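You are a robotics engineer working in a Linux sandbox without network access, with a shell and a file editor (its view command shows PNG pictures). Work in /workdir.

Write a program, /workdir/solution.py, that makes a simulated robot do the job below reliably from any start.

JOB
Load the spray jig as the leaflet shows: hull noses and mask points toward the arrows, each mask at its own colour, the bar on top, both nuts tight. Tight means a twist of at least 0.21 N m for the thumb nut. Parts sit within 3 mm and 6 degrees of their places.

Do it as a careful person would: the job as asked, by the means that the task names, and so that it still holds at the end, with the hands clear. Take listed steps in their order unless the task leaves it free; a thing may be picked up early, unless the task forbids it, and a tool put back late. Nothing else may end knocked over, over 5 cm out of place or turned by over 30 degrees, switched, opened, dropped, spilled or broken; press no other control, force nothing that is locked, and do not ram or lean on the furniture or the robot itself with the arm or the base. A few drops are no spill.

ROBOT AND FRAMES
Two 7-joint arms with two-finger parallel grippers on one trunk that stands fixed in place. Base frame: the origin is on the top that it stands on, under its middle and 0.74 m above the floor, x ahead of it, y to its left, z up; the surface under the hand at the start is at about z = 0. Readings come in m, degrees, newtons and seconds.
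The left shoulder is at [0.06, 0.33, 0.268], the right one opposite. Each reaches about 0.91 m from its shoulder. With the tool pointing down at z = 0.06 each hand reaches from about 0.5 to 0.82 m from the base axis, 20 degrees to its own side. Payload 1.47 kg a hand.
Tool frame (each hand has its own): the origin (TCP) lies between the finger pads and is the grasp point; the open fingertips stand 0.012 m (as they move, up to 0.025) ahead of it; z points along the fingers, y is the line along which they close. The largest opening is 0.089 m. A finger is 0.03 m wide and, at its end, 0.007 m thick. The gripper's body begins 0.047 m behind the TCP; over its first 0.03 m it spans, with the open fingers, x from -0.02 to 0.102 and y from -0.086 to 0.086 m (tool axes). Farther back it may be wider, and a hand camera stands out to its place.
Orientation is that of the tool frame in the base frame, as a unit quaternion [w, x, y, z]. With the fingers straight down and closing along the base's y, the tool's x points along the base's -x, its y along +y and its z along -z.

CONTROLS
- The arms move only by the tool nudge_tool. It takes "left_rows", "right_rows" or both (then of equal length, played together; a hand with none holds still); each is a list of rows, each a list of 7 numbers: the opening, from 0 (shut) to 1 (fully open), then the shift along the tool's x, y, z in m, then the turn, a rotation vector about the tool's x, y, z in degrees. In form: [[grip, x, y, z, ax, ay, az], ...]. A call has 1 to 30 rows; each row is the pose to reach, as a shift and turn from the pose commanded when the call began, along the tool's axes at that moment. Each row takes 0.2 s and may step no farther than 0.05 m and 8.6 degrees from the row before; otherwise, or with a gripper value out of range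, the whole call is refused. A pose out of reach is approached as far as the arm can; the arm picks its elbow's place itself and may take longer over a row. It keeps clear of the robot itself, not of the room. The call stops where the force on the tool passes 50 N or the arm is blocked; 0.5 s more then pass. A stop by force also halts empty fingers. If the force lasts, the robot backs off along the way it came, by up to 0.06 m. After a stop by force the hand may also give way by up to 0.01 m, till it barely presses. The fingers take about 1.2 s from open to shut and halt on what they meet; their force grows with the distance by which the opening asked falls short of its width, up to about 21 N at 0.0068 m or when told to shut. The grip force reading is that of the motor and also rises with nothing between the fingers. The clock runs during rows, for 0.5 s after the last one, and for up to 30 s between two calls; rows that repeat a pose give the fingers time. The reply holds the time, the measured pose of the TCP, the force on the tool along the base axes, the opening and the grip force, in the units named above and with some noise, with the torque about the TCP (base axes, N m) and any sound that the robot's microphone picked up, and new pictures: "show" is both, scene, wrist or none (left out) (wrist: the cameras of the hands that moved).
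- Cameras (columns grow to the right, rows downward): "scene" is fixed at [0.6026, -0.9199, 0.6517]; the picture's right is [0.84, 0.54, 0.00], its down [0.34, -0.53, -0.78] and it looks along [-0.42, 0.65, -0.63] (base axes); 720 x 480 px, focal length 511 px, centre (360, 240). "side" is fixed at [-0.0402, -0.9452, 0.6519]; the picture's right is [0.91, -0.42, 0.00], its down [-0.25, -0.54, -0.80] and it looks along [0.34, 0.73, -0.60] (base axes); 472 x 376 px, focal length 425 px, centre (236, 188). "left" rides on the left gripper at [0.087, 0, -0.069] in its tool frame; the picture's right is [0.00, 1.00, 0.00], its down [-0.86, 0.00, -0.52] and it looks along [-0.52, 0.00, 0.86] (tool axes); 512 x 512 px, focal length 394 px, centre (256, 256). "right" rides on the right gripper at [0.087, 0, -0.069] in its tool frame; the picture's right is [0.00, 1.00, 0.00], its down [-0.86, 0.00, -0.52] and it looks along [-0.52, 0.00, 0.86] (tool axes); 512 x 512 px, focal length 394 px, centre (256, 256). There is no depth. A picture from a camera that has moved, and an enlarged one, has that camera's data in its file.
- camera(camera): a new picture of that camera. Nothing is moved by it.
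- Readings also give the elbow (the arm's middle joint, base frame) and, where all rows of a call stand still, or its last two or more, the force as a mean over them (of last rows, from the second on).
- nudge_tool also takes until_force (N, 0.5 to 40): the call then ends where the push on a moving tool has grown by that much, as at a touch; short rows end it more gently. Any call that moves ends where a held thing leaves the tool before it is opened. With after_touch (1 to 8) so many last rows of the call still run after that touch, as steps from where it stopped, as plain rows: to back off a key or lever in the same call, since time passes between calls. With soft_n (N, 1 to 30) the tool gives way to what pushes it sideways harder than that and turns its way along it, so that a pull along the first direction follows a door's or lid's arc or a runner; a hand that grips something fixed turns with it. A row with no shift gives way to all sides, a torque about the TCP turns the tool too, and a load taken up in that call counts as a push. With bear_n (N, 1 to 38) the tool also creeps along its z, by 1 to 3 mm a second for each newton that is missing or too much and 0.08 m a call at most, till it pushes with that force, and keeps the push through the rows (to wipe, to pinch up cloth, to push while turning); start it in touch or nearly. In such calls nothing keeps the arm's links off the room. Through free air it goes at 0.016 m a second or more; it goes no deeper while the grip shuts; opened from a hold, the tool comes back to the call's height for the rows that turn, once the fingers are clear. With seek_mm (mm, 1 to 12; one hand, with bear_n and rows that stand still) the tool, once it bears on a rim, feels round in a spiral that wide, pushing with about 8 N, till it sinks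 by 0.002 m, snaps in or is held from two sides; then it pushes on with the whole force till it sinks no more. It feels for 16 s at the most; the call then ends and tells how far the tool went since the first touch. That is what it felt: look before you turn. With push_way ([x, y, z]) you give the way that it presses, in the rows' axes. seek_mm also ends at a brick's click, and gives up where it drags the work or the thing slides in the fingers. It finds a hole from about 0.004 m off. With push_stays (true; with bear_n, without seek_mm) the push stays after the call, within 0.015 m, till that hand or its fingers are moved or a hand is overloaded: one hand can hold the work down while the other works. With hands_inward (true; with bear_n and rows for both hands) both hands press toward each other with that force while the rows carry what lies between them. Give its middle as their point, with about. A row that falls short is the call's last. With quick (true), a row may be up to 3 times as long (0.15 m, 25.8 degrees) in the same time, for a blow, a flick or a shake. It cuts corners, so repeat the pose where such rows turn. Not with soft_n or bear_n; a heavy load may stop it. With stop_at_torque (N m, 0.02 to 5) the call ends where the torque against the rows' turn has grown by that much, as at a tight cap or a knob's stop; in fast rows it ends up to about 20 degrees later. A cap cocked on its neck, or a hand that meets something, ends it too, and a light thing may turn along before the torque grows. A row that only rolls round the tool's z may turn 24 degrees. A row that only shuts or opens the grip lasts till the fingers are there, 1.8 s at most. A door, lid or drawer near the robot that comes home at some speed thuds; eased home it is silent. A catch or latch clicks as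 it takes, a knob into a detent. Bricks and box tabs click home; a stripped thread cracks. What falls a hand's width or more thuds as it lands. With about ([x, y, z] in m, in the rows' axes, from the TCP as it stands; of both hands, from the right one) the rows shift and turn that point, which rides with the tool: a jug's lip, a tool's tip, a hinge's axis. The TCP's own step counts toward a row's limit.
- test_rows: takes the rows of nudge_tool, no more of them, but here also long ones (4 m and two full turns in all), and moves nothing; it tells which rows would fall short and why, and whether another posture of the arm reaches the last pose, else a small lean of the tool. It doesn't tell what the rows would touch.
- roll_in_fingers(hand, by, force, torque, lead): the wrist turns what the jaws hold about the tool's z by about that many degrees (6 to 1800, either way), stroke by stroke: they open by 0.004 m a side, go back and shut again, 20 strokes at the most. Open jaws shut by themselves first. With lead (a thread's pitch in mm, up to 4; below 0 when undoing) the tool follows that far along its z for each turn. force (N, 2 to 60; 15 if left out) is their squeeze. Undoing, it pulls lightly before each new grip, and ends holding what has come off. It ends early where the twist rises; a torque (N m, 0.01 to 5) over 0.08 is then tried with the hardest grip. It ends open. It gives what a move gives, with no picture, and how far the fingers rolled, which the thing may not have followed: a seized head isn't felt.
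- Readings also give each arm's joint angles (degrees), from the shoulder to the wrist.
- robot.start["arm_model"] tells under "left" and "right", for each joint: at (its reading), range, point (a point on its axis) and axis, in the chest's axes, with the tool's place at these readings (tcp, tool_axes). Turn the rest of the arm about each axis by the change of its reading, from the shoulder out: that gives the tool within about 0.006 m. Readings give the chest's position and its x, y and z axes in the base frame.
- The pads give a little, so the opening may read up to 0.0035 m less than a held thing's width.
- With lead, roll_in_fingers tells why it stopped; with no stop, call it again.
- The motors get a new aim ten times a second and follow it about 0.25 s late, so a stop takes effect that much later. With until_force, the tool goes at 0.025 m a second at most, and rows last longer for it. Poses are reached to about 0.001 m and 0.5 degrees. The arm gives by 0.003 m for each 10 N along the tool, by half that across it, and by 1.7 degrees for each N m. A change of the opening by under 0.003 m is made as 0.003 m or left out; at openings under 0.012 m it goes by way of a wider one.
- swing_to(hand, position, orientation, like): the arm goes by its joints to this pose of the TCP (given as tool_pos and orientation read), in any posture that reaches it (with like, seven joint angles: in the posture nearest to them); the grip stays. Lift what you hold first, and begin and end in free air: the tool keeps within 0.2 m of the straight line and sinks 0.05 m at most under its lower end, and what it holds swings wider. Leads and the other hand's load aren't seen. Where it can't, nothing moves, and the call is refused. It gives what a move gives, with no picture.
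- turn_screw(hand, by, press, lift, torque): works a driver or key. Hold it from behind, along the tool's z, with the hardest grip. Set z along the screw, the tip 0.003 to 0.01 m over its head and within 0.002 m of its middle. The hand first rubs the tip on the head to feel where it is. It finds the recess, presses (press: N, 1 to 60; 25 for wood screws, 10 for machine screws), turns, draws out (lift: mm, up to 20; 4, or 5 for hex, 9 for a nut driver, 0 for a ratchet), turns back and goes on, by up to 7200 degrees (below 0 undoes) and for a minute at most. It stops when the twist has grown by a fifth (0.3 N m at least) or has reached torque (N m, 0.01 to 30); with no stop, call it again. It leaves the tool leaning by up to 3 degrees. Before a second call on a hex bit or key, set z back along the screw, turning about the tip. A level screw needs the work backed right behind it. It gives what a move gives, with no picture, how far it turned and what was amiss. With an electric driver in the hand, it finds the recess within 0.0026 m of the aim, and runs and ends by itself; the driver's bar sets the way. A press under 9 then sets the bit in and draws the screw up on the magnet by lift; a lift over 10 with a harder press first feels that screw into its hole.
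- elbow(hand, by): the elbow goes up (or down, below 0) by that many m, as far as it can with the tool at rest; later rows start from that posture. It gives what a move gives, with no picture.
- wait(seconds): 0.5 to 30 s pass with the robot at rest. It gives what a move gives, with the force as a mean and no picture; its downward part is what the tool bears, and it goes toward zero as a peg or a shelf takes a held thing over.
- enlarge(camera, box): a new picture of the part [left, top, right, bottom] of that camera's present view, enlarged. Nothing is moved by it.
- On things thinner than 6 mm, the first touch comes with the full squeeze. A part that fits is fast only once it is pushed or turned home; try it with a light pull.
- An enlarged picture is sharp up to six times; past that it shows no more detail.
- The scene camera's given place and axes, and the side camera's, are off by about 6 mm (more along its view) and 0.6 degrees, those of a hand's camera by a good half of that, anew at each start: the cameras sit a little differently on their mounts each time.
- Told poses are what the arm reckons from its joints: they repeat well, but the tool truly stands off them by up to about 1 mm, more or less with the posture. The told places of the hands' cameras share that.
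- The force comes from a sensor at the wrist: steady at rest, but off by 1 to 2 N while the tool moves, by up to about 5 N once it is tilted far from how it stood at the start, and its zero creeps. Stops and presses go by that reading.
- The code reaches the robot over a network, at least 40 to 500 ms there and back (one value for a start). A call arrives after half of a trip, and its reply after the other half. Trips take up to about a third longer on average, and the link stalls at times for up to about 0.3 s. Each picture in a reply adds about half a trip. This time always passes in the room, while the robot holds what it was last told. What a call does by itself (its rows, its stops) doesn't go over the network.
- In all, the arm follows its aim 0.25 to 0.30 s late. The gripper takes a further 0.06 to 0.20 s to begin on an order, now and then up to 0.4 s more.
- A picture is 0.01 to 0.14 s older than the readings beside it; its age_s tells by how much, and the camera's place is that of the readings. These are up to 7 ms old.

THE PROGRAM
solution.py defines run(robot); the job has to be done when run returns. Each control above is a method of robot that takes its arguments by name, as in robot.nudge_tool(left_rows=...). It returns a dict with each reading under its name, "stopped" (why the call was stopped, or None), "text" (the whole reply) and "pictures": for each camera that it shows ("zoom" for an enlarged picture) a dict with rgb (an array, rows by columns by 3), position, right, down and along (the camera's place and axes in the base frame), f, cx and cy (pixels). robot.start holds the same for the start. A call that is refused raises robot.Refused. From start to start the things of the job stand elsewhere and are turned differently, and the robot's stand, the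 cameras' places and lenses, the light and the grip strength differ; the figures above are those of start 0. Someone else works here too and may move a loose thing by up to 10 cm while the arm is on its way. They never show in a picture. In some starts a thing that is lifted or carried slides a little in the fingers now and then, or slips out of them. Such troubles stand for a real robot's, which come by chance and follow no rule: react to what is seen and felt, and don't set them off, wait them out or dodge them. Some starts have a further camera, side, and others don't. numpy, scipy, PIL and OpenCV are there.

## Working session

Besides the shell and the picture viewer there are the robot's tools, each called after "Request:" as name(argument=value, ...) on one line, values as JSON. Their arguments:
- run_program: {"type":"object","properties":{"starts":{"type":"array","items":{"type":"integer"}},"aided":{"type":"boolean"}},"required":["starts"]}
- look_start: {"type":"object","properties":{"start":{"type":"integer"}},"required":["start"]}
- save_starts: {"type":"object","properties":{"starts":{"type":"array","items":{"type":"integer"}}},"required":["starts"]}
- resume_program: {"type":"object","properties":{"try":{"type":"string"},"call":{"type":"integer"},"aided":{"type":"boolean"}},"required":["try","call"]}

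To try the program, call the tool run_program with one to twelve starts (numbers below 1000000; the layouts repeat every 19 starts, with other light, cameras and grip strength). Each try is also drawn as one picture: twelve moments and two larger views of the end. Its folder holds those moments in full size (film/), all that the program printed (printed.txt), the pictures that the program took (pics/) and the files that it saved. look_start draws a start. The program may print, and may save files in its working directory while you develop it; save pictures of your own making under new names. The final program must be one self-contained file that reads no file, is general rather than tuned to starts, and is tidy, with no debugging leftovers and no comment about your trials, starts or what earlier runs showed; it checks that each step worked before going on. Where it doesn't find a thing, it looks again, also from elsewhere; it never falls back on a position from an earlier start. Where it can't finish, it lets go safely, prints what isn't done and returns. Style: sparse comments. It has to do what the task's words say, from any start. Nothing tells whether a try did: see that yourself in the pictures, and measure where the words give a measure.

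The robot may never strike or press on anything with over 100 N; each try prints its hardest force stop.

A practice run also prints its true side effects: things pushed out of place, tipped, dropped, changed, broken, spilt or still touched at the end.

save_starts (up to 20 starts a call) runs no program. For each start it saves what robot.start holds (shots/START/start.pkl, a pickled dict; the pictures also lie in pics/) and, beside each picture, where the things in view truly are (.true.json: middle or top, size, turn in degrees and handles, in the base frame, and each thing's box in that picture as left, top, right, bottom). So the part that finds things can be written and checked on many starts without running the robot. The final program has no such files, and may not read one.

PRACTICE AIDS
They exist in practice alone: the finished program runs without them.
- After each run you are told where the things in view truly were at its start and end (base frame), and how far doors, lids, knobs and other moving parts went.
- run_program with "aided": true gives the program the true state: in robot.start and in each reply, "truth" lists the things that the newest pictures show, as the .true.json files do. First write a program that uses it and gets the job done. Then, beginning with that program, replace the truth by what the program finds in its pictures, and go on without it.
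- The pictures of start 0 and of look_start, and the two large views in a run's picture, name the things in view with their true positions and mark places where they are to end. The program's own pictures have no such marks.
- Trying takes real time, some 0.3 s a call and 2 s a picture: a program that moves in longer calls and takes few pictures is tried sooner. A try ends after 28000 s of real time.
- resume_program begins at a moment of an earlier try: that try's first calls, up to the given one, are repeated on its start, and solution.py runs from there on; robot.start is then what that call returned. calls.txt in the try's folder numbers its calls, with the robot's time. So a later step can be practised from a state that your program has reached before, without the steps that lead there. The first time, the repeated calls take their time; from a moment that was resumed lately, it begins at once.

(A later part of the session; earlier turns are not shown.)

```bash
cd /workdir && cat src/30_rig.py
```

```text
# ---------------------------------------------------------------- moving the robot

PARK = np.radians([0, -25, 0, 75, 0, 100, 0])
CLEAR, FLOOR = 0.098, 0.088
LEVEL = 20 * DEG
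TRAVEL = np.array([1, 1, 1, 1, 1, 1, 0.4])


def between(a, b, step, turn=8 * DEG, first=False):
    """Frames along the straight way from a to b."""
    d = six_of(inv(a) @ b)
    n = int(max(1, np.ceil(np.linalg.norm(d[:3]) / step), np.ceil(np.linalg.norm(d[3:]) / turn)))
    return [a @ small(d * i / n) for i in range(0 if first else 1, n + 1)]


class Rig:
    """The robot, with moves that are planned clear of the room."""

    def __init__(self, robot, room):
        self.robot, self.room, self.state = robot, room, robot.start
        self.arms = {hand: Arm(robot.start, hand) for hand in HANDS}
        self.aim = {hand: self.tool(hand) for hand in HANDS}
        self.grip = dict.fromkeys(HANDS, 1.0)
        self.rng = np.random.default_rng(0)

    def call(self, name, **args):
        try:
            reply = getattr(self.robot, name)(**args)
        except self.robot.Refused as refusal:
            raise Trouble(f"{name} was refused: {refusal}") from None
        if "left_tool_pos" in reply:
            self.state = reply
        return reply

    def tool(self, hand):
        w, x, y, z = self.state[f"{hand}_orientation"]
        return frame(self.state[f"{hand}_tool_pos"], Rotation.from_quat([x, y, z, w]).as_matrix())

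    def joints(self, hand):
        return np.radians(self.state[f"{hand}_joint angles"])

    def width(self, hand):
        return self.state[f"{hand}_width"]

    def gripping(self, hand):
        return self.state[f"{hand}_grasp_force"] > 6

    def picture(self, hand):
        reply = self.call("nudge_tool", **{f"{hand}_rows": [[self.grip[hand], 0, 0, 0, 0, 0, 0]]}, show="wrist")
        return reply["pictures"][hand]

    def space(self, hand, shape=None, other_parked=False):
        other = other_hand(hand)
        balls = self.arms[other].balls(PARK if other_parked else self.joints(other), hand_balls(FULL_OPENING))
        return Space(self.arms[hand], self.room.tall(), np.vstack([TRUNK, np.concatenate(balls, 1)[0]]),
                     np.vstack([arm.column for arm in self.arms.values()]),
                     hand_balls(self.width(hand)) if shape is None else shape)

    def play(self, hand, frames, **guard):
        """Goes through frames in one call; tells why it was stopped, if it was."""
        steps = [six_of(inv(self.aim[hand]) @ f) for f in frames]
        rows = [[self.grip[hand], *map(float, d[:3]), *map(float, d[3:] / DEG)] for d in steps]
        stopped = self.call("nudge_tool", **{f"{hand}_rows": rows}, **guard)["stopped"]
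        # The commanded pose isn't told, so it is tracked and drawn toward the measured one.
        miss = six_of(inv(frames[-1]) @ self.tool(hand))
        share = 1.0 if stopped or "bear_n" in guard or np.linalg.norm(miss[:3]) > 3 * MM else 0.4
        self.aim[hand] = frames[-1] @ small(share * miss)
        return stopped

    def glide(self, hand, *targets, step=0.03, hold=1):
        """Moves through free air along straight lines."""
        frames = [self.aim[hand]]
        for target in targets:
            frames += between(frames[-1], target, step)
        frames = frames[1:] + [targets[-1]] * hold
        for part in np.array_split(np.array(frames), int(np.ceil(len(frames) / 20))):
            stopped = self.play(hand, part)
            distance, angle = apart(self.tool(hand), part[-1])
            if stopped or distance > 8 * MM or angle > 4 * DEG:
                raise Trouble(stopped or f"the {hand} hand fell short")

    def settle(self, hand, target, distance=0.6 * MM, angle=0.4 * DEG):
        for _ in range(5):
            self.glide(hand, target)
            if np.all(np.less(apart(self.tool(hand), target), (distance, angle))):
                return

    def feel(self, hand, target, force, step=0.005):
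        """Creeps toward target till the tool meets something; tells how far short it stopped."""
        frames = between(self.aim[hand], target, max(step, apart(self.aim[hand], target)[0] / 28))
        self.play(hand, frames, until_force=force)
        return self.tool(hand)[2, 3] - target[2, 3]

    def seek(self, hand, width):
        """Bears down and feels round for a hole; tells how far the tool sank."""
        before = self.tool(hand)[2, 3]
        self.play(hand, [self.aim[hand]] * 3, bear_n=8, seek_mm=width)
        return before - self.tool(hand)[2, 3]

    def jaws(self, hand, opening):
        self.grip[hand] = float(np.clip(opening / FULL_OPENING, 0, 1))
        if abs(self.width(hand) - opening) > MM:
            self.call("nudge_tool", **{f"{hand}_rows": [[self.grip[hand], 0, 0, 0, 0, 0, 0]]})
        return self.width(hand)

    def roll(self, hand, degrees, pitch, twist):
        reply = self.call("roll_in_fingers", hand=hand, by=degrees, lead=pitch, torque=twist, force=30)
        self.aim[hand], self.grip[hand] = self.tool(hand), self.width(hand) / FULL_OPENING
        return reply

    def turn_back(self, hand, target):
        """Rolls the open hand to a frame on its own axis, the way that unwinds the wrist."""
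        angle = yaw_of(inv(self.aim[hand]) @ target)
        wrist = self.joints(hand)[6]
        angle = min((angle, angle - np.sign(angle) * 2 * np.pi), key=lambda a: abs(wrist + a * self.arms[hand].sense))
        self.glide(hand, self.aim[hand] @ flat(0, 0, angle / 2), target)

    def swing(self, hand, q):
        target = self.arms[hand].tool(q)
        x, y, z, w = map(float, Rotation.from_matrix(target[:3, :3]).as_quat())
        reply = self.call("swing_to", hand=hand, position=target[:3, 3].tolist(), orientation=[w, x, y, z],
                          like=np.degrees(q).tolist())
        self.aim[hand] = self.tool(hand)
        if reply["stopped"]:
            raise Halt(reply["stopped"])

    def rise(self, hand):
        """Draws the hand straight up till it is above everything low."""
        balls = hand_balls(self.width(hand))
        lack = CLEAR + 0.006 - (carry(self.tool(hand), balls[:, :3])[:, 2] - balls[:, 3]).min()
        if lack > 0.004:
            self.glide(hand, raised(self.tool(hand), lack), hold=0)

    def travel(self, hand, goal, load=None, any_posture=False):
        """Takes the hand to a posture; a load, given as balls, is kept level."""
        if load is None:
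            self.rise(hand)
        shape = hand_balls(self.width(hand)) if load is None else np.vstack([hand_balls(self.width(hand)), load])
        reason = f"no free way for the {hand} arm"
        for attempt in range(5):
            there = np.all(np.less(apart(self.tool(hand), self.arms[hand].tool(goal)), (4 * MM, 2 * DEG)))
            if there and (any_posture or np.abs(goal - self.joints(hand)).max() < 3 * DEG):
                return
            path = self.space(hand, shape).route(self.joints(hand), goal, FLOOR, self.rng,
                                                 np.pi if load is None else LEVEL, direct=attempt == 0)
            if path is None:
                continue
            try:
                for a, b in zip(path, path[1:]):
                    for q in self.stages(hand, a, b):
                        self.swing(hand, q)
                        if np.abs(q - self.joints(hand)).max() > 25 * DEG:
                            raise Trouble(f"the {hand} arm took another posture")
                return
            except Halt:
                raise
            except Trouble as trouble:
                reason = str(trouble)
        raise Trouble(reason)

    def stages(self, hand, a, b):
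        """Splits a straight joint move into swings that keep the tool near a straight line."""
        way = self.arms[hand].chain(np.linspace(a, b, 9))[0][-1]
        bulge = np.linalg.norm(way - np.linspace(way[0], way[-1], 9), axis=1).max()
        if np.abs(b - a).max() < 100 * DEG and bulge < 0.12 and way[:, 2].min() > way[[0, -1], 2].min() - 0.03:
            return [b]
        return self.stages(hand, a, (a + b) / 2) + self.stages(hand, (a + b) / 2, b)

    def park(self, hand):
        self.travel(hand, PARK, any_posture=True)

    def effort(self, hand, q):
        return 0.3 * np.abs(q - self.joints(hand)) @ TRAVEL

    def reach(self, hand, targets):
        """Takes the empty hand to whichever of the tool frames is easiest."""
        q = np.vstack([self.arms[hand].postures(target, 15 * DEG) for target in targets])
        cost = self.space(hand).strain(q) + self.effort(hand, q)
        if not np.isfinite(cost).any():
            raise Trouble(f"the {hand} hand can't get there")
        self.travel(hand, q[cost.argmin()], any_posture=True)
```

```bash
cd /workdir && head -c 29000 src/40_job.py
```

```text
# ---------------------------------------------------------------- the job

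HOVER, NEAR = 0.105, 0.04
PLATE, MASK_FLOOR, BAR_FLOOR, BAR_TOP, NUT_REST = 0.014, 0.0275, 0.0565, 0.0685, 0.076
PITCH = 1.25
TWISTS, LAST_TWIST = (0.3, 0.3, 0.27, 0.25, 0.235), 0.42
PINCH = frame((0, 0, 0.018))
MEETING = (0.35, 0, 0.45)


@dataclass
class Plan:
    """A way to move a part: the postures are those over it, after the lift, and over its goal."""
    cost: float
    hand: str
    grip: np.ndarray
    goal: int
    over: np.ndarray
    lifted: np.ndarray
    arrived: np.ndarray


def hover_over(goal, part):
    return raised(goal, max(HOVER - goal[2, 3], part.handling.depth + 0.035))


def descent(goal, part, grip):
    return between(hover_over(goal, part) @ grip, goal @ grip, 0.035, first=True)


def approach(part, grip):
    """Tool frames for the first look at a part, for the last look, and for taking it."""
    low, last = part.pose @ grip, part.pose @ frame((0, 0, NEAR)) @ grip
    aside = frame(part.handling.peek * low[:3, 0] * (1, 1, 0))
    return aside @ raised(last, HOVER - NEAR), last, low


def squeeze(opening, frames, boxes):
    """The cost of taking the hand through frames among low things."""
    shape = hand_balls(opening)
    return float(crowding(box_gap(np.stack([np.c_[carry(f, shape[:, :3]), shape[:, 3]] for f in frames]), boxes).min()))


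def looking_down(x, y, z, yaws):
    return [fingers_down(x, y, z, yaw) @ inv(MOUNT) for yaw in yaws]


def distinct(plans, count):
    """The cheapest plans that differ from each other."""
    kept = []
    for plan in sorted(plans, key=lambda p: p.cost):
        unlike = (np.abs(np.r_[plan.lifted - k.lifted, plan.arrived - k.arrived]).max() > 25 * DEG for k in kept)
        if len(kept) < count and plan.cost < np.inf and all(unlike):
            kept.append(plan)
    return kept


class Job:
    def __init__(self, robot):
        self.room = Room()
        self.rig = Rig(robot, self.room)
        self.eyes = {hand: Eye() for hand in HANDS}
        self.hulls = [Part(HULL, BY_SIDES) for _ in NESTS]
        self.masks = {colour: Part(kind, BY_KNOB) for colour, kind in MASKS.items()}
        self.bar = Part(BAR, BY_MIDDLE)
        self.nuts = [Part(NUT, BY_RIM) for _ in range(2)]
        self.parts = [self.bar, *self.masks.values(), *self.hulls, *self.nuts]
        self.jig, self.jig_lost = None, False
        self.nest_of = {}
        self.tried, self.tight = [], []
        self.held = None

    def do(self):
        views = self.persist(self.survey)
        for hand in HANDS:
            self.persist(self.calibrate, hand)
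        self.room.survey(views)
        self.take_stock(views)
        for parts in (self.hulls, list(self.masks.values()), [self.bar]):
            for _ in parts:
                self.persist(self.load, parts)
        for _ in self.nuts:
            self.persist(self.fasten)

    def persist(self, step, *args, attempts=20):
        for attempt in range(attempts):
            try:
                return step(*args, attempt=attempt)
            except Trouble as trouble:
                print(f"{step.__name__}: {trouble}")
                self.let_go()
        raise Trouble(f"{step.__name__} failed {attempts} times")

    def seats(self, part):
        """Where in the jig a part may go."""
        def at(parts, y):
            return [p.seat for p in parts if p.seat is not None and abs(p.seat[1, 3] - y * MM) < 0.02]

        if part.kind is HULL:
            return [flat(0, y * MM, 0, PLATE) for y in NESTS if not at(self.hulls, y)]
        if part.kind is BAR:
            return [flat(0, 0, yaw * DEG, BAR_FLOOR) for yaw in (-90, 90)]
        if part.kind is NUT:
            return [flat(0, y * MM, yaw * DEG, NUT_REST) for y in (-STUD, STUD) if not at(self.nuts, y)
                    for yaw in (0, 90, 180, 270)]
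        hull, = at(self.hulls, self.nest_of[part.kind.name])
        return [flat(0.6 * hull[0, 3], hull[1, 3], 0, MASK_FLOOR)]

    def undone(self):
        return ([f"{part.kind.name} not in place" for part in self.parts if part.seat is None]
                + ["nut not tight" for nut in self.nuts if nut.seat is not None and nut not in self.tight])

    # ------------------------------------------------------------ looking

    def look(self, hand):
        picture = self.rig.picture(hand)
        return View(self.eyes[hand], picture, self.rig.tool(hand)[:3, 3], self.rig.width(hand))

    def withdraw(self):
        for hand in sorted(HANDS, key=lambda hand: -abs(self.rig.tool(hand)[1, 3])):
            self.rig.park(hand)

    def overview(self):
        """Pictures from high above, with the jaws open and shut so as to see past them."""
        self.withdraw()
        views = []
        for hand in HANDS:
            for opening in (FULL_OPENING, 0.0):
                self.rig.jaws(hand, opening)
                views.append(self.look(hand))
        return views

    def vantages(self):
        """Closer views over the whole table, one after the other."""
        low, high = self.room.bounds(0.0)
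        for y in np.linspace(high[1] - 0.12, low[1] + 0.12, 5):
            hand = HANDS[bool(y < 0)]
            self.rig.park(other_hand(hand))
            for x in (0.18, high[0] - 0.14):
                try:
                    self.rig.jaws(hand, FULL_OPENING)
                    self.rig.reach(hand, looking_down(x, y, 0.5, np.arange(0, 360, 30) * DEG))
                except Trouble:
                    continue
                yield [self.look(hand)]

    def survey(self, attempt):
        views = self.overview()
        self.room.survey(views)
        self.find_jig(views, 0.65)
        return views

    def find_jig(self, overview, needed, turns=None):
        for views in chain([overview], self.vantages()):
            views = [view.without(self.room.screen()) for view in views]
            score, place = search(views, JIG, *self.room.bounds(), turns=turns)[0]
            if score > needed:
                self.jig_lost = False
                return self.set_jig(place)
        raise Trouble("the jig isn't in sight")

    def set_jig(self, place):
        self.jig = flat(*place[:2, 3], yaw_of(place), place[2, 3])
        for part in self.parts:
            if part.seat is not None:
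                part.pose = self.jig @ part.seat

    def take_stock(self, views, heights=(0.0,)):
        """Finds the parts whose poses aren't known."""
        views = [view.without(self.room.screen()) for view in views]
        for part in self.parts:
            if part.pose is None:
                part.pose = next(iter(self.spot(part, views, *self.room.bounds(), heights)), None)

    def outlines(self, kinds, but=None):
        return [p.outline() for p in self.parts if p is not but and p.pose is not None and p.kind in kinds]

    def ground(self, pose):
        """The height of what is under a place: the table or the jig's plate."""
        return PLATE * (box_gap(np.r_[pose[:2, 3], 0.01, 0][None, None], [box(self.jig, JIG.corners)])[0] < 0)

    def spot(self, part, views, low, high, heights):
        """Likely poses of a part, the best first; other parts that could pass for it are left out."""
        views = [view.without(self.outlines([HULL] if part.kind is HULL else [*MASKS.values(), NUT], part))
                 for view in views]
        found = sorted((one for z in heights for one in search(views, part.kind, low, high, z, 2)), key=lambda f: -f[0])
        return [pose for score, pose in found if score > (0.86 if part.kind.round else 0.62)
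                and self.room.open_at(pose[:3, 3]) and pose[2, 3] >= self.ground(pose)]

    def find(self, parts):
        """Looks for the parts over the whole table, then from elsewhere."""
        for part in self.parts:
            if part.seat is None:
                part.pose = None
        overview = self.overview()
        if self.jig_lost:
            self.find_jig(overview, 0.45, yaw_of(self.jig) + np.array([-0.7, 0.7]))
        for views in chain([overview], self.vantages()):
            self.take_stock(views)
            self.take_stock(views, (PLATE, 0.04))
            if all(part.pose is not None for part in parts):
                return

    def calibrate(self, hand, attempt):
        """Looks at the empty jig from several sides, to learn the camera's mount and the nests' colours."""
        if attempt:
            self.find_jig(self.overview(), 0.65)
        self.rig.park(other_hand(hand))
        self.rig.jaws(hand, FULL_OPENING)
        views, places = [], []
        first = yaw_of(self.rig.tool(hand)) + attempt * 25 * DEG
        for turn, z in ((-100, 0.2), (-20, 0.14), (20, 0.21), (100, 0.16), (180, 0.19)):
            yaws = first + (turn + np.array([0, -20, 20])) * DEG
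            try:
                self.rig.reach(hand, [fingers_down(*self.jig[:2, 3], z, yaw) @ flat(-0.01, 0) for yaw in yaws])
            except Trouble:
                continue
            views.append(self.look(hand))
            middle, yaw = self.jig[:2, 3], yaw_of(self.jig)
            places.append(search(views[-1:], JIG, middle - 0.022, middle + 0.022, turns=(yaw - 0.08, yaw + 0.08))[0][1])
        if len(views) < 3:
            raise Trouble(f"the {hand} hand can't get over the jig")
        self.set_jig(calibrate(views, JIG, places))
        arrows = np.stack([carry(self.jig, grid((62, 66, 70, 74), (y - 4, y, y + 4), 14.2)) for y in NESTS])
        for colour, mask in MASKS.items():
            match = np.multiply(*mosaic(views, [view.likeness(colour, 1.5) for view in views], arrows))
            self.nest_of[mask.name] = NESTS[match.mean(1).argmax()]
        if len(set(self.nest_of.values())) < len(NESTS):
            raise Trouble("the arrows' colours are unclear")

    def see_jig(self, view):
        view = view.without(self.outlines([HULL, BAR, NUT, *MASKS.values()]))
        seen = fit(view, JIG.edges, self.jig, leeway(1.2, 0.5, 0.1, 0.5), 0.0025)
        if seen.support < 0.7:
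            nudges = ((0, 0, 0), (4, 0, 0), (-4, 0, 0), (0, 4, 0), (0, -4, 0), (0, 0, 1), (0, 0, -1))
            guesses = [self.jig @ flat(x * MM, y * MM, yaw * DEG) for x, y, yaw in nudges]
            loose = best_fit(view, JIG.edges, guesses, leeway(5, 0.5, 0.1, 3), 0.006)
            seen = loose if loose.support > seen.support + 0.08 else seen
        if seen.support < 0.4:
            self.jig_lost = True
            raise Trouble("the jig isn't where it was")
        self.set_jig(seen.pose)

    def see_stud(self, view, seat):
        guess = self.jig @ flat(*seat[:2, 3])
        guesses = [guess @ flat(x * MM, y * MM) for x in (0, -3, 3) for y in (0, -4, 4, -8, 8)]
        seen = best_fit(view, STUD_TIP, guesses, leeway(1.2, 0.2, 0.05, 0.01), 0.0025)
        if seen.support < 0.5:
            raise Trouble("the stud isn't seen")
        self.set_jig(frame((seen.pose - guess)[:3, 3]) @ self.jig)

    def see_flat(self, view, part, kind):
        """Fits a kind of thing, lying flat, near where a part was last seen."""
        near = part.pose[:2, 3]
        nudges = [(0, 0, 0), (0, 0, -4), (0, 0, 4)] if not kind.round else [(0, 0, 0), *circle(2.5, 6, 0) / MM]
        guesses = [place @ flat(x * MM, y * MM, yaw * DEG)
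                   for place in self.spot(part, [view], near - 0.13, near + 0.13, [self.ground(part.pose)])[:1]
                   for x, y, yaw in nudges]
        return best_fit(view, kind.edges, guesses, kind.leeway(3, 0.5, 0.3, 4))

    def see_loose(self, view, part):
        """Measures a part near where it was last seen: lying flat, or else leaning on something."""
        last, kind = part.pose, part.kind
        seen = self.see_flat(view, part, kind)
        if seen.support < 0.78:
            places = self.spot(part, [view], last[:2, 3] - 0.13, last[:2, 3] + 0.13, np.arange(6) * PLATE)[:3]
            guesses = [last] + [place @ small(np.r_[0, 0, 0, tilt, 0] * 10 * DEG) for place in places
                                for tilt in ((0, 0), (1, 0), (-1, 0), (0, 1), (0, -1))]
            loose = best_fit(view, kind.edges, guesses, kind.leeway(4, 6, 8, 5), 0.005)
            seen = loose if loose.support > seen.support + 0.1 else seen
        if seen.support < (0.65 if kind.round else 0.5):
            part.pose = None
            raise Trouble(f"the {kind.name} isn't where it was")
        part.pose = toward(view, seen.pose, max(0, -carry(seen.pose, kind.corners)[:, 2].min()))
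        turn = yaw_of(inv(part.pose) @ last)
        part.pose = part.pose @ flat(0, 0, round(turn / kind.period) * kind.period)

    def see_held(self, view, part):
        """Measures how a part sits in the fingers; it can sag and swivel between them."""
        pinch = part.grip @ PINCH
        edges, guess = placed(inv(pinch), part.kind.edges), view.tool @ PINCH
        swivel = 0.01 if part.kind.round else 3 if part.handling is BY_KNOB else 0.6
        freedom = np.r_[0.6 * MM, 0.6 * MM, 2 * MM, np.array([0.6, 2, swivel]) * DEG]
        guesses = [guess @ small((0, 0, sag * MM, 0, tilt * DEG, 0)) for sag in (0, 3, 6, -3) for tilt in (0, -4, 4)]
        seen = best_fit(view, edges, guesses, freedom, 0.003)
        if seen.support < 0.65:
            loose = best_fit(view, edges, guesses, freedom * (8, 2, 3, 3, 5, 3), 0.007)
            seen = loose if loose.support > seen.support + 0.1 else seen
        if seen.support < 0.5:
            raise Trouble(f"the {part.kind.name} has shifted in the fingers")
        part.pose = seen.pose @ inv(pinch)
        part.grip = inv(part.pose) @ view.tool

    # ------------------------------------------------------------ planning

    def clutter(self, part):
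        """Boxes round the low things that the fingers must miss when they take a part."""
        return [box(self.jig, corners) for corners in FIXTURES] + [
            box(other.pose, other.kind.corners) for other in self.parts if other is not part and other.pose is not None]

    def laden(self, hand, part, grip):
        return self.rig.space(hand, np.vstack([hand_balls(part.handling.width), part.balls(grip)]), True)

    def setbacks(self, part):
        """The plans that have failed on a part where it lies."""
        return [plan for place, plan in self.tried if np.linalg.norm((place - part.pose)[:3, 3]) < 0.02]

    def options(self, hand, part, grip, goals, over, lifted, cost):
        plans, studs = [], [box(self.jig, corners) for corners in STUDS]
        for n, goal in enumerate(goals):
            way = descent(goal, part, grip)
            arrived, _, strain = self.laden(hand, part, grip).stands(way)
            total = (cost[:, None] + strain + 0.8 * np.abs(lifted[:, None] - arrived) @ TRAVEL
                     + squeeze(part.handling.release, way, studs))
            for i, j in zip(*np.unravel_index(np.argsort(total, None)[:60], total.shape)):
                plans.append(Plan(total[i, j], hand, grip, n, over[i], lifted[i], arrived[j]))
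        return plans

    def feasible(self, part, plans, count, tries):
        for plan in distinct(plans, count):
            space = self.laden(plan.hand, part, plan.grip)
            if space.route(plan.lifted, plan.arrived, FLOOR, self.rig.rng, LEVEL, tries):
                return plan
        return None

    def plan(self, part, goals):
        """Chooses the hand, the grip and the goal for a part; what has failed before counts against a choice."""
        opening, plans = part.handling.opening, []
        grips = [(cost + squeeze(opening, between(*approach(part, grip)[1:], 0.01), self.clutter(part)), grip)
                 for cost, grip in part.handling.grips]
        for cost, grip in sorted(grips, key=lambda pair: pair[0]):
            if cost == np.inf:
                break
            plan = self.feasible(part, [plan for plan in plans if plan.cost < cost + 3], 10, 0)
            if plan:
                return plan
            first, last, low = approach(part, grip)
            way = between(first, last, 0.04, first=True) + [low, last, raised(last, HOVER - NEAR)]
            for hand in HANDS:
                over, lifted, strain = self.rig.space(hand, hand_balls(opening), True).stands(way)
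                strain += cost + 0.5 * self.rig.effort(hand, over)
                for failed in self.setbacks(part):
                    if failed.hand == hand:
                        strain += 1 + 2 * (failed.grip is grip) + 3 * (np.abs(over - failed.over).max(1) < 25 * DEG)
                if len(over):
                    plans += self.options(hand, part, grip, goals, over, lifted, strain)
        return self.feasible(part, plans, 25, 0) or self.feasible(part, plans, 8, 150)

    def stand(self, part, grips, way, price):
        """The hand, grip and posture with the most room to go through way(grip) at a part."""
        plans = []
        for hand in HANDS:
            space = self.rig.space(hand, hand_balls(part.handling.opening), True)
            for grip in grips:
                over, _, strain = space.stands(way(grip))
                cost = strain + price(way(grip)) + 0.5 * self.rig.effort(hand, over) + 0.5 * over[:, 6] ** 2
                for failed in self.setbacks(part):
                    cost += (failed.hand == hand) * (1 + 3 * (np.abs(over - failed.over).max(1) < 25 * DEG))
                plans += [Plan(c, hand, grip, 0, q, q, q) for c, q in zip(cost, over) if c < np.inf]
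        if not plans:
            raise Trouble(f"there is no room for a hand at the {part.kind.name}")
        return min(plans, key=lambda plan: plan.cost)

    def clearings(self, part):
        """Free places on the table, within easy reach, where a part can be put down and taken anew."""
        spots = floor_grid(np.arange(0.22, 0.52, 0.03), np.arange(-0.42, 0.45, 0.03), 0.01).reshape(-1, 3)
        gap = box_gap(np.c_[spots, np.zeros(len(spots))][:, None], self.room.tall() + self.clutter(part))
        elsewhere = np.linalg.norm(spots - part.pose[:3, 3], axis=1) > 0.08
        usable = elsewhere & (gap > part.kind.corners[:, 0].max() + 0.03)
        spots = sorted(spots[usable], key=lambda spot: np.hypot(spot[0] - 0.4, spot[1] - 0.5 * part.pose[1, 3]))
        return [flat(x, y, yaw * DEG) for x, y, _ in spots[:9:3] for yaw in (0, 90, 180, 270)]

    # ------------------------------------------------------------ handling

    def load(self, parts, attempt):
        """Puts one more of the parts in its place."""
        parts = [part for part in parts if part.seat is None]
        if self.jig_lost or attempt % 6 == 5 or any(part.pose is None for part in parts):
            self.find(parts)
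        seen = sorted((part for part in parts if part.pose is not None), key=self.urgency)
        for part in seen:
            seats = self.seats(part)
            plan = self.plan(part, [self.jig @ seat for seat in seats])
            if plan and (len(self.setbacks(part)) < 4 or not self.relay(part)):
                self.take(part, plan)
                self.convey(plan.hand, part, [self.jig @ seats[plan.goal]])
                self.insert(plan.hand, part, seats[plan.goal])
                self.check_seat(plan.hand, part, seats[plan.goal])
                return part
            if plan or self.relay(part):
                raise Trouble(f"the {part.kind.name} had to be put down on the way")
        if not seen:
            raise Trouble(f"the {parts[0].kind.name} isn't in sight")
        self.drag(seen[0])
        raise Trouble(f"the {seen[0].kind.name} had to be slid clear")

    def urgency(self, part):
        """What lies on the jig goes first, then what lies closest to an arm's foot."""
        reach = min(np.linalg.norm((part.pose[:3, 3] - arm.shoulder)[:2]) for arm in self.rig.arms.values())
        return len(self.setbacks(part)) // 3, part.pose[2, 3] < 0.003, reach

    def relay(self, part):
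        """Takes a part up, to be put down where it is easier to get at."""
        goals = self.clearings(part)
        plan = self.plan(part, goals)
        if plan:
            self.take(part, plan)
            self.held = (plan.hand, part, goals[plan.goal])
        return plan is not None

    def go_over(self, part, plan):
        self.tried.append((part.pose, plan))
        self.rig.park(other_hand(plan.hand))
        self.rig.rise(plan.hand)
        self.rig.jaws(plan.hand, part.handling.opening)
        self.rig.travel(plan.hand, plan.over)

    def drag(self, part):
        """Presses on a part that the fingers can't get round, and slides it to where there is more room."""
        rig, clutter, balls = self.rig, self.clutter(part), part.balls(inv(part.pose))
        shifts = circle(45, 24, 0)
        gaps = np.array([box_gap(balls + share * np.c_[shifts, np.zeros(24)][:, None], clutter + self.room.tall())
                         for share in (0, 0.25, 0.5, 0.75, 1)])
        scrape = np.maximum(0, np.minimum(gaps[0], 0) - gaps.min(0))
        remoteness = np.linalg.norm(part.pose[:3, 3] + shifts - (0.35, 0, 0), axis=1)
        shift = frame(shifts[np.argmax(np.minimum(gaps[-1], 0.03) - 5 * scrape - 0.1 * remoteness)])

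        def way(grip):
            press = fingers_down(*carry(part.pose, (0, 0, part.kind.edges[0][..., 2].max())), 0) @ inv(grip)
            return [raised(press, 0.08), raised(press, 0.02), press, shift @ press, raised(shift @ press, 0.08)]

        grips = [flat(0, 0, yaw * DEG, tip_reach(0)) for yaw in range(0, 360, 30)]
        plan = self.stand(part, grips, way, lambda frames: squeeze(0, frames, clutter))
        self.go_over(part, plan)
        self.see_loose(self.look(plan.hand), part)
        rig.jaws(plan.hand, 0.0)
        above, near, press, _, _ = way(plan.grip)
        rig.glide(plan.hand, above, near)
        if abs(rig.feel(plan.hand, raised(press, -0.006), 4) - 0.006) > 0.005:
            raise Trouble(f"the fingers didn't meet the {part.kind.name}")
        rig.play(plan.hand, between(rig.aim[plan.hand], shift @ rig.aim[plan.hand], 0.003), bear_n=5)
        part.pose = shift @ part.pose

    def take(self, part, plan):
        rig, hand, name, planned = self.rig, plan.hand, part.kind.name, part.pose
        self.go_over(part, plan)
        view = self.look(hand)
        if part.kind is NUT and self.see_flat(view, part, UPTURNED).support > 0.72:
            self.turn_over(part)
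            raise Trouble("the nut lay upside down")
        self.see_loose(view, part)
        distance, angle = apart(planned, part.pose)
        if distance > 0.012 or angle > 12 * DEG or abs(tilt_of(part.pose) - tilt_of(planned)) > 4 * DEG:
            self.tried.pop()
            raise Trouble(f"the {name} lies otherwise than planned for")
        _, last, low = approach(part, plan.grip)
        rig.glide(hand, raised(last, HOVER - NEAR), last)
        view = self.look(hand)
        if fit(view, part.kind.edges, part.pose, leeway(0.8, 0.5, 0.3, 0.8), 0.002).support < 0.5:
            self.see_loose(view, part)
            raise Trouble(f"the {name} has been moved")
        rig.settle(hand, last)
        if rig.feel(hand, low, 5) > 2 * MM:
            raise Trouble(f"the fingers didn't get down to the {name}")
        rig.settle(hand, low, 0.8 * MM)
        if abs(rig.jaws(hand, 0.0) - part.handling.width) > 2.5 * MM:
            rig.jaws(hand, part.handling.opening)
            raise Trouble(f"the grip on the {name} is wrong")
        part.grip, self.held = plan.grip, (hand, part, part.pose)
        rig.glide(hand, last, raised(last, HOVER - NEAR))
        self.see_held(self.look(hand), part)

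    def convey(self, hand, part, goals):
        """Carries a part till it hovers over the first of the goals that can be reached, and tells which."""
        here = self.rig.joints(hand)[None]
        for goal in goals:
            plans = self.options(hand, part, part.grip, [goal], here, here, np.zeros(1))
            plan = self.feasible(part, plans, 12, 0) or self.feasible(part, plans, 6, 300)
            if plan:
                self.rig.travel(hand, plan.arrived, part.balls(part.grip))
                return goal
        raise Trouble(f"no way to carry the {part.kind.name}")

    def insert(self, hand, part, seat):
        """Aims by the pictures and lowers the part by touch, till it goes all the way down."""
        rig, how = self.rig, part.handling
        for x, y in how.trials:
            rig.glide(hand, hover_over(self.jig @ seat, part) @ part.grip)
            view = self.look(hand)
            self.see_held(view, part)
            self.see_jig(view)
            if part.kind is NUT:
                self.see_stud(view, seat)
            goal = self.jig @ seat @ flat(x * MM, y * MM)
            above = raised(goal, how.depth + 0.01)
            rig.glide(hand, above @ part.grip)
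            self.see_held(self.look(hand), part)
            rig.settle(hand, above @ part.grip, 0.4 * MM, 0.2 * DEG)
            height = rig.feel(hand, raised(goal, -0.004) @ part.grip, 5, 0.0025) - 0.004
            if how.seek and 0.002 < height < how.depth + 0.002 and self.holds(hand, part):
                height = rig.feel(hand, raised(goal, -0.005) @ part.grip, 9, 0.0015) - 0.005
                if height > 0.002 and self.holds(hand, part):
                    height -= rig.seek(hand, how.seek)
            if height < 0.003 or not self.holds(hand, part):
                part.pose, self.held = self.jig @ seat, None
                rig.jaws(hand, how.release)
                return
            print(f"the {part.kind.name} stopped {height / MM:.0f} mm above its place")
            rig.glide(hand, raised(rig.tool(hand), 0.012))
        raise Trouble(f"the {part.kind.name} doesn't go in")

    def holds(self, hand, part):
        return abs(self.rig.width(hand) - part.handling.width) < 0.004 and self.rig.gripping(hand)

    def check_seat(self, hand, part, seat):
        if part.kind is NUT:
            # A nut catches in the thread at once; it is checked when it is tightened.
            part.seat = seat.copy()
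            return
        self.rig.glide(hand, raised(self.rig.tool(hand), 0.085))
        view = self.look(hand)
        self.see_jig(view)
        seen = fit(view, part.kind.edges, self.jig @ seat, part.kind.leeway(1.5, 1.5, 1, 2))
        part.pose, off = seen.pose, six_of(inv(self.jig @ seat) @ seen.pose)
        if (seen.support < 0.55 or np.hypot(*off[:2]) > 2.2 * MM or off[2] > 2.5 * MM
                or np.hypot(*off[3:5]) > 3 * DEG or abs(off[5]) > 4 * DEG):
            raise Trouble(f"the {part.kind.name} doesn't sit right")
        part.seat = seat @ flat(*off[:2]) if part.kind is HULL else seat.copy()

    def let_go(self):
        """Puts down what is still held, and lifts the hands clear."""
        for _ in range(3):
            try:
                if self.held:
                    self.put_down(*self.held)
                for hand in HANDS:
                    self.rig.rise(hand)
                return
            except Trouble as trouble:
                print(f"letting go: {trouble}")

    def put_down(self, hand, part, place):
        rig = self.rig
        if not self.holds(hand, part):
            part.pose = self.held = None
            return
        bottom = carry(rig.tool(hand) @ inv(part.grip), part.kind.corners)[:, 2].min()
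        if np.linalg.norm((rig.tool(hand) @ inv(part.grip) - place)[:2, 3]) > 0.03:
            rig.glide(hand, raised(rig.tool(hand), max(0, HOVER - bottom)))
            place = self.convey(hand, part, [place, *self.clearings(part)])
        if rig.tool(hand)[2, 3] > (raised(place, 0.05) @ part.grip)[2, 3]:
            rig.glide(hand, raised(place, 0.05) @ part.grip)
        rig.feel(hand, raised(place, -0.006) @ part.grip, 4, 0.003)
        rig.jaws(hand, part.handling.opening)
        part.pose, self.held = place, None

    # ------------------------------------------------------------ the nuts

    def turn_over(self, nut):
        """Takes an upturned nut by its collar and passes it to the other hand, which gets it by the head."""
        rig, upturned, place = self.rig, Part(UPTURNED, BY_COLLAR), nut.pose
        upturned.pose, nut.pose = place, None
        plan = self.plan(upturned, [place])
        if plan is None:
            raise Trouble("the upturned nut is out of reach")
        self.take(upturned, plan)
        giver, taker = plan.hand, other_hand(plan.hand)
        offered = frame(MEETING, turn_about(0, -np.sign(rig.arms[giver].shoulder[1]) * 90 * DEG))
        rig.reach(giver, [offered @ flat(0, 0, yaw * DEG) @ upturned.grip for yaw in (0, 90, 180, 270)])
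        self.see_held(self.look(giver), upturned)
        upright = upturned.pose @ flat(0, 0, yaw_of(upturned.grip)) @ frame((0, 0, 0.015), turn_about(0, np.pi))
        grips = [grip_at(0, 31.5, yaw) for yaw in (90, 270)]
        rig.jaws(taker, BY_RIM.opening)
        rig.reach(taker, [upright @ frame((0, 0, 0.08)) @ grip for grip in grips])
        nut.grip = min(grips, key=lambda grip: apart(upright @ grip, rig.tool(taker))[1])
        rig.settle(taker, upright @ frame((0, 0, 0.02)) @
```

```bash
cd /workdir && tail -c +29001 src/40_job.py
```

```text
 nut.grip)
        rig.feel(taker, upright @ nut.grip, 4)
        rig.jaws(taker, 0.0)
        done = self.holds(taker, nut)
        if done:
            nut.pose, self.held = upright, (taker, nut, place)
        leaving = giver if done else taker
        rig.jaws(leaving, BY_RIM.opening)
        rig.glide(leaving, rig.tool(leaving) @ frame((0, 0, -0.08)))
        rig.park(leaving)

    def see_nut(self, hand, nut):
        """Measures how high a nut stands on its stud."""
        view = self.look(hand)
        self.see_jig(view)
        guesses = [frame(self.jig[:3, :3] @ nudge) @ nut.pose for nudge in grid((0, -4, 4), (0, -5, 5), 0, -4, 4)]
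        seen = best_fit(view, NUT.edges, guesses, leeway(0.7, 3, 0.3, 0.01), 0.003)
        if seen.support < 0.6:
            self.see_stud(view, nut.seat)
            nut.pose = nut.seat = None
            raise Trouble("the nut isn't on its stud")
        height = seen.pose[2, 3]
        nut.seat[2, 3] = np.clip(height - self.jig[2, 3], BAR_TOP, NUT_REST + 0.002)
        self.set_jig(frame((seen.pose - nut.pose)[:3, 3] * (1, 1, 0)) @ self.jig)
        return height - self.jig[2, 3]

    def fasten(self, attempt):
        """Puts one more nut on its stud, unless one is waiting there, and tightens it."""
        waiting = [nut for nut in self.nuts if nut.seat is not None and nut not in self.tight]
        self.tighten(waiting[0] if waiting else self.load(self.nuts, attempt))

    def tighten(self, nut):
        rig = self.rig
        if self.jig_lost:
            self.find([])

        def way(grip):
            low = frame(nut.pose[:3, 3]) @ grip
            turned = [low @ flat(0, 0, turn) for turn in np.r_[30:91:30, 60:-91:-30] * DEG]
            return [raised(low, 0.07), raised(low, 0.03), low, *turned]

        plan = self.stand(nut, [grip_at(0, 27.1, yaw) for yaw in range(0, 360, 45)], way, lambda frames: 0)
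        self.go_over(nut, plan)
        hand = plan.hand
        height = self.see_nut(hand, nut)

        def hold():
            return flat(*nut.pose[:2, 3], z=max(height, BAR_TOP)) @ plan.grip

        rig.glide(hand, raised(hold(), 0.02))
        if rig.feel(hand, hold(), 5) > 2 * MM:
            raise Trouble("the fingers didn't get down to the nut")
        twists, tight = list(TWISTS), False
        while twists and not tight:
            rig.settle(hand, hold(), 0.4 * MM)
            reply = rig.roll(hand, 540, PITCH, twists.pop(0) if height < BAR_TOP - MM else twists[0])
            height -= max(reply.get("fingers rolled", 0), 90) / 360 * PITCH * MM
            tight = "torque asked" in (reply["stopped"] or "")
            if reply["stopped"] and not tight:
                break
            rig.turn_back(hand, hold())
        if tight:
            # A last pull, at which the fingers slip round the nut.
            rig.settle(hand, hold(), 0.4 * MM)
            rig.roll(hand, 120, PITCH, LAST_TWIST)
        rig.glide(hand, raised(rig.tool(hand), 0.07))
        nut.seat[2, 3] = max(height, BAR_TOP)
        if self.see_nut(hand, nut) > BAR_TOP + 2 * MM:
            raise Trouble("the nut hasn't gone down")
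        if not tight:
            raise Trouble("the nut's twist stayed too low")
        self.tight.append(nut)


def run(robot):
    job = Job(robot)
    try:
        job.do()
    except Trouble as trouble:
        print(f"Giving up: {trouble}")
    job.let_go()
    try:
        job.withdraw()
    except Trouble as trouble:
        print(f"The hands stay just above the work: {trouble}")
    print("Not done: " + ", ".join(job.undone()) if job.undone() else "The jig is loaded and both nuts are tight.")
```

```bash
cd /workdir && cat dbg.py x_resume.py x1.py vw.py lib.py ed.py tight.py moved.py; ls runs/043* | head -50
```

```text
# ---------------------------------------------------------------- DEBUG
import pickle, time, functools
np.set_printoptions(precision=1, suppress=True, linewidth=200)
import builtins
def log(*a):
    with open('log.txt', 'a') as f: builtins.print(*a, file=f)
def print(*a):
    log('>>>', *a); builtins.print(*a)
DBG = dict(n=0, truth=None, k=0, job=None)
def _note(r):
    return ' | '.join(l for l in r['text'].split('\n') if not any(l.startswith(p) for p in('t:','left_','right_','chest','head','left joints','right joints')))
_call = Rig.call
def call(self, name, **a):
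    DBG['n'] += 1
    try:
        r = _call(self, name, **a)
    except Trouble as t:
        log('   #%d REFUSED %s' % (DBG['n'], t)); raise
    if r.get('truth'): DBG['truth'] = r['truth']
    n = _note(r).replace('the force on the tool changed by as much as was asked; the commanded pose now lies on the row\'s line, as far along as the tool got', 'touch')
    if n.strip(' |') and not n.startswith('pictures'): log('   #%d t=%.0f %s: %s' % (DBG['n'], self.state['t'], name, n[:260]))
    return r
Rig.call = call
def truth_of(part):
    best = None
    for t in DBG['truth'] or []:
        key = {'hull': 'casting', 'bar': 'clamp bar', 'nut': 'thumb nut', 'upturned nut': 'thumb nut', 'jig': 'spray jig'}.get(part[0], part[0].replace(' ', ' spray '))
        if t['name'].endswith(key) and 'centre' in t:
            P = flat(*t['centre'][:2], (t['yaw'] - 90) * DEG, t['foot_top_z'][0])
            P = P @ {'jig': flat(-.005, 0), 'hull': flat(.004, 0), 'bar': flat(0, 0, np.pi / 2)}.get(part[0], np.eye(4))
            d = np.linalg.norm((P - part[1])[:3, 3])
            if best is None or d < best[0]: best = (d, P)
    if best is None: return ''
    e = six_of(inv(best[1]) @ part[1])
    return 'err %s %s' % (e[:3] / MM, e[3:] / DEG)
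_look = Job.look
def look(self, hand):
    v = _look(self, hand); DBG['k'] += 1
    st = {k: x for k, x in self.rig.state.items() if k != 'pictures'}
    pickle.dump(dict(pic=self.rig.state['pictures'][hand], state=st, hand=hand, error=v.eye.error, cast=v.eye.cast, jig=self.jig, n=DBG['n'],
                     parts=[(p.kind.name, p.pose, p.grip, p.seat) for p in self.parts]), open('v%03d.pkl' % DBG['k'], 'wb'))
    return v
Job.look = look
_fit = fit
def fit(view, edges, guess, *a, **k):
    f = _fit(view, edges, guess, *a, **k)
    DBG.setdefault('sup', []).append(f.support)
    return f
def watched(name, what):
    fn = getattr(Job, name)
    @functools.wraps(fn)
    def w(self, *a, **k):
        DBG['sup'] = []; nm, before = what(self, *a)
        try:
            return fn(self, *a, **k)
        finally:
            nm, after = what(self, *a)
            mv = '' if before is None or after is None else 'moved %s %s' % (six_of(inv(before) @ after)[:3] / MM, six_of(inv(before) @ after)[3:] / DEG)
            log('      v%03d %s %s %.2f/%d %s %s' % (DBG['k'], name, nm, max(DBG['sup'] or [0]), len(DBG['sup']), mv, '' if after is None else truth_of((nm, after))))
    setattr(Job, name, w)
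watched('see_jig', lambda s, v: ('jig', s.jig))
watched('see_stud', lambda s, v, x: ('jig', s.jig))
watched('see_loose', lambda s, v, p: (p.kind.name, p.pose))
watched('see_held', lambda s, v, p: (p.kind.name, v.tool @ inv(p.grip)))
watched('check_seat', lambda s, h, p, x: (p.kind.name, p.pose))
watched('see_nut', lambda s, h, p: (p.kind.name, p.pose))
def traced(cls, name, show=lambda r: ''):
    fn = getattr(cls, name)
    @functools.wraps(fn)
    def w(self, *a, **k):
        rig = self.rig if cls is Job else self
        what = ' '.join(x.kind.name if isinstance(x, Part) else x if isinstance(x, str) else '' for x in a).strip()
        t0 = time.process_time()
        if cls is Job: log('#%d t=%.0f %s %s %s' % (DBG['n'], rig.state['t'], name, what, k or ''))
        r = fn(self, *a, **k)
        if show(r): log('   #%d %s -> %s (%.1fs)' % (DBG['n'], name, show(r), time.process_time() - t0))
        return r
    setattr(cls, name, w)
for n in ('survey', 'calibrate', 'load', 'take', 'convey', 'insert', 'tighten', 'find', 'relay', 'put_down', 'turn_over', 'drag'): traced(Job, n)
traced(Job, 'plan', lambda p: p and '%s %.1f grip %s yaw %.0f goal %d' % (p.hand, p.cost, p.grip[:3, 3] / MM, yaw_of(p.grip) / DEG, p.goal))
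traced(Rig, 'roll', lambda r: 'left %s right %s' % (np.round(r['left_joint angles']), np.round(r['right_joint angles'])))
traced(Rig, 'seek', lambda r: '%.1f mm' % (r / MM))
traced(Rig, 'feel', lambda r: '%.1f mm' % (r / MM))

_swing0 = Rig.swing
def _swing1(self, hand, q):
    a = self.joints(hand)
    try: _swing0(self, hand, q)
    finally:
        if np.abs(q - self.joints(hand)).max() > 10 * DEG: log('   #%d POSTURE %s from %s asked %s got %s' % (DBG['n'], hand, np.degrees(a).round(), np.degrees(q).round(), np.degrees(self.joints(hand)).round()))
Rig.swing = _swing1


# ---- resume from the pickles of an earlier run
import glob as _glob
def restore(robot, run, k):
    base = '/workdir/runs/%s/' % run
    D = [pickle.load(open(f, 'rb')) for f in sorted(_glob.glob(base + 'v*.pkl'))[:k]]
    first = pickle.load(open('/workdir/shots/0/start.pkl', 'rb'))
    class P:
        Refused = robot.Refused
        start = first
        def __getattr__(s, n): return getattr(robot, n)
    job = Job(P()); job.rig.state = robot.start
    job.rig.aim = {h: job.rig.tool(h) for h in HANDS}
    job.rig.grip = {h: 0.0 if job.rig.gripping(h) else min(1, job.rig.width(h) / FULL_OPENING) for h in HANDS}
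    for d in D: job.eyes[d['hand']].error, job.eyes[d['hand']].cast = d['error'], d['cast']
    job.room.survey([View(job.eyes[d['hand']], d['pic'], d['state'][d['hand'] + '_tool_pos'], d['state'][d['hand'] + '_width']) for d in D[:4]])
    job.jig = D[-1]['jig']
    for p, (n, pose, grip, seat) in zip(job.parts, D[-1]['parts']): p.pose, p.grip, p.seat = pose, grip, seat
    job.nest_of = {m.name: y for m, y in zip(MASKS.values(), (90, 0, -90))}
    return job
def tr(job, key):
    return [t for t in DBG['truth'] if key in t['name']]
def looks(job, hand, at, tag):
    for yaw, z in ((0, .14), (90, .14), (200, .11)):
        try: job.rig.reach(hand, [fingers_down(at[0], at[1], z, (yaw + d) * DEG) for d in (0, 20, -20, 40, -40)])
        except Trouble as t: log(t); continue
        job.look(hand); log(tag, DBG['k'], [(t['name'][-6:], t['centre'], t['yaw'], t['tilt'], t['foot_top_z']) for t in DBG['truth'] if np.hypot(t['centre'][0] - at[0], t['centre'][1] - at[1]) < .06])
def lay(job, part, where, turn, drop):
    """experiment: pick up, turn the hand, release over the table"""
    rig = job.rig
    plan = job.plan(part, [part.pose]); job.take(part, plan); hand = plan.hand
    targets = [flat(*where, yaw * DEG, drop) @ frame(axes=turn_about(0, s * turn * DEG)) @ flat(0, 0, r) @ part.grip for yaw in range(0, 360, 30) for s in (-1, 1) for r in (0,)]
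    sp = rig.space(hand); best = (np.inf,)
    for t in targets:
        q = rig.arms[hand].postures(raised(t, .2))
        if len(q):
            c = sp.strain(q) + rig.effort(hand, q)
            q2, ok = rig.arms[hand].follow(q, t)
            low = np.array([np.min([(b[i, :, 2] - b[i, :, 3]).min() for b in rig.arms[hand].balls(q2, hand_balls(.03))]) for i in range(len(q))])
            c = np.where(ok & (low > .012) & (sp.gaps(q2)[0] > .01) & (sp.gaps(q2)[2] > .01), c, np.inf)
            if c.min() < best[0]: best = (c.min(), q[c.argmin()], t)
    rig.travel(hand, best[1]); rig.glide(hand, best[2]); rig.jaws(hand, .07); job.held = None
    rig.call('wait', seconds=1.5)
    rig.glide(hand, rig.tool(hand) @ frame((0, 0, -.05)), raised(rig.tool(hand) @ frame((0, 0, -.05)), .2))
    rig.park(hand); rig.jaws(hand, .062); looks(job, hand, where, part.kind.name)
def run(robot):
    job = restore(robot, '042_start99', 31); rig = job.rig
    rig.park('right'); rig.jaws('left', .062)
    P = flat(.311, .426, 71 * DEG)
    looks(job, 'left', P[:2, 3], 'side')
    rig.jaws('left', 0)
    g = [P @ flat(0, -.031, 0, .04) @ grip_at(0, 25, y) for y in (0, 180)]
    rig.reach('left', [raised(x, .08) for x in g]); a = min(g, key=lambda x: apart(x, rig.tool('left'))[1])
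    rig.glide('left', a); log(rig.play('left', between(a, frame(P[:3, 1] * .05) @ a, .004), until_force=12)); rig.rise('left')
    rig.jaws('left', .062); looks(job, 'left', carry(P, (0, .036, 0)), 'back')
    lay(job, job.masks['white'], (.42, -.2), 115, .09)
    job.overview()
from lib import *
def load(run,k):
    d=pickle.load(open(f'runs/{run}/v{k:03d}.pkl','rb')); e=Eye(); e.error,e.cast=d['error'],d['cast']; h=d['hand']
    d['view']=View(e,d['pic'],d['state'][h+'_tool_pos'],d['state'][h+'_width']); d['truth']=d['state'].get('truth',[]); return d
def held(d):
    p=d['view'].tool[:3,3]
    return min((t for t in d['truth'] if 'jig' not in t['name']),key=lambda t:np.linalg.norm(np.array(t['centre'])-p))
if __name__=='__main__':
    for k in range(int(sys.argv[2]),int(sys.argv[3])+1):
        d=load(sys.argv[1],k); t=held(d); v=d['view']; h=d['hand']
        print(k,t['name'][-8:],'in tool',carry(inv(v.tool),t['centre'])/MM,'foot/top',np.array(t['foot_top_z'])/MM,'yaw',round(wrap(t['yaw']*DEG-yaw_of(v.tool))/DEG,1),'w',d['state'][h+'_width'],{k:x for k,x in t.items() if k not in('name','centre','yaw','foot_top_z','box','size')})
import glob,pickle,json,time,sys
for f in sorted(glob.glob('/workdir/src/*.py')): exec(compile(open(f).read(),f,'exec'))
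from lay import layout
from mont import mont
np.set_printoptions(precision=2,suppress=True,linewidth=200)
def pose(t): return flat(*t['centre'][:2],(t['yaw']-90)*DEG)
def true0(i):
    out=[]
    for f in glob.glob(f"/workdir/shots/{i}/pics/*.true.json"): out+=json.load(open(f))["things"]
    return out
def true_pose(t):
    n=t['name']; P=pose(t); P[2,3]=t['foot_top_z'][0]
    if n=='spray jig': return P@flat(-.005,0)
    if 'cast' in n: return P@flat(.004,0)
    if 'bar' in n: return P@flat(0,0,np.pi/2)
    if 'leaf' in n: return P@flat(.0965,0,np.pi)
    return P
def draw(v,kind,P,z=1,im=None,col=(255,0,255)):
    if im is None:
        im=v.rgb[...,::-1].astype(np.uint8).copy(); im[v.shown<.5]=im[v.shown<.5]*.5+(60,0,0); im=cv2.resize(im,None,fx=z,fy=z,interpolation=cv2.INTER_CUBIC)
    pts=kind.edges[0][:,0] if len(kind.edges) else kind.spots[0][2]
    for q in v.pixels(carry(P,pts)): cv2.circle(im,tuple(int(a) for a in (q*z-.5)*16),12,col,-1,cv2.LINE_AA,4)
    return im
def sub(path,a,b,n=1):
    s=open(path).read(); assert s.count(a)==n,(path,a,s.count(a)); open(path,'w').write(s.replace(a,b))
A,V,T,O,R,J=('src/10_arm.py','src/20_vision.py','src/25_things.py','src/28_room.py','src/30_rig.py','src/40_job.py')
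import glob,re,sys,numpy as np
for d in sorted(sum((glob.glob('runs/%s_start*'%p) for p in sys.argv[1:]),[])):
    try: L=open(d+'/log.txt').read()
    except: continue
    L=L.split('>>> The jig is loaded')[0]
    out=[]
    for sec in L.split('tighten nut')[1:]:
        y=[float(re.findall(r'[-\d.]+',m)[-1]) for m in re.findall(r'see_nut nut.*err.*',sec)[:2]]
        rolls=re.findall(r'fingers rolled: (\S+) \| strokes: (\d+)( \| stopped)?',sec)
        if len(y)==2: out.append('%5.1f (%s)'%((y[1]-y[0]+180)%360-180,' '.join('%d%s'%(float(a),'!' if c else '') for a,b,c in rolls[4:])))
    print(d[5:],'  '.join(out))
import pickle,glob,sys,numpy as np
for d in sorted(sum((glob.glob('runs/%s_start*'%p) for p in sys.argv[1:]),[])):
    last={}; out=[]
    for f in sorted(glob.glob(d+'/v*.pkl')):
        x=pickle.load(open(f,'rb'))
        for t in x['state'].get('truth') or []:
            if 'jar' in t['name'] or 'leaflet' in t['name'] or t['name']=='spray jig':
                c=np.r_[t['centre'],t['yaw']*.002]
                if t['name'] in last and np.abs(c-last[t['name']][0]).max()>.0021: out.append('%s %s(#%d)->%s(#%d) %s'%(t['name'],last[t['name']][1],last[t['name']][2],f[-8:-4],x['n'],np.round((c-last[t['name']][0])*1e3)))
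                last[t['name']]=(c,f[-8:-4],x['n'])
    print(d[5:],out)
calls.txt
film
film.png
log.txt
pics
printed.txt
solution.py
v001.pkl
v002.pkl
v003.pkl
v004.pkl
v005.pkl
v006.pkl
v007.pkl
v008.pkl
v009.pkl
```

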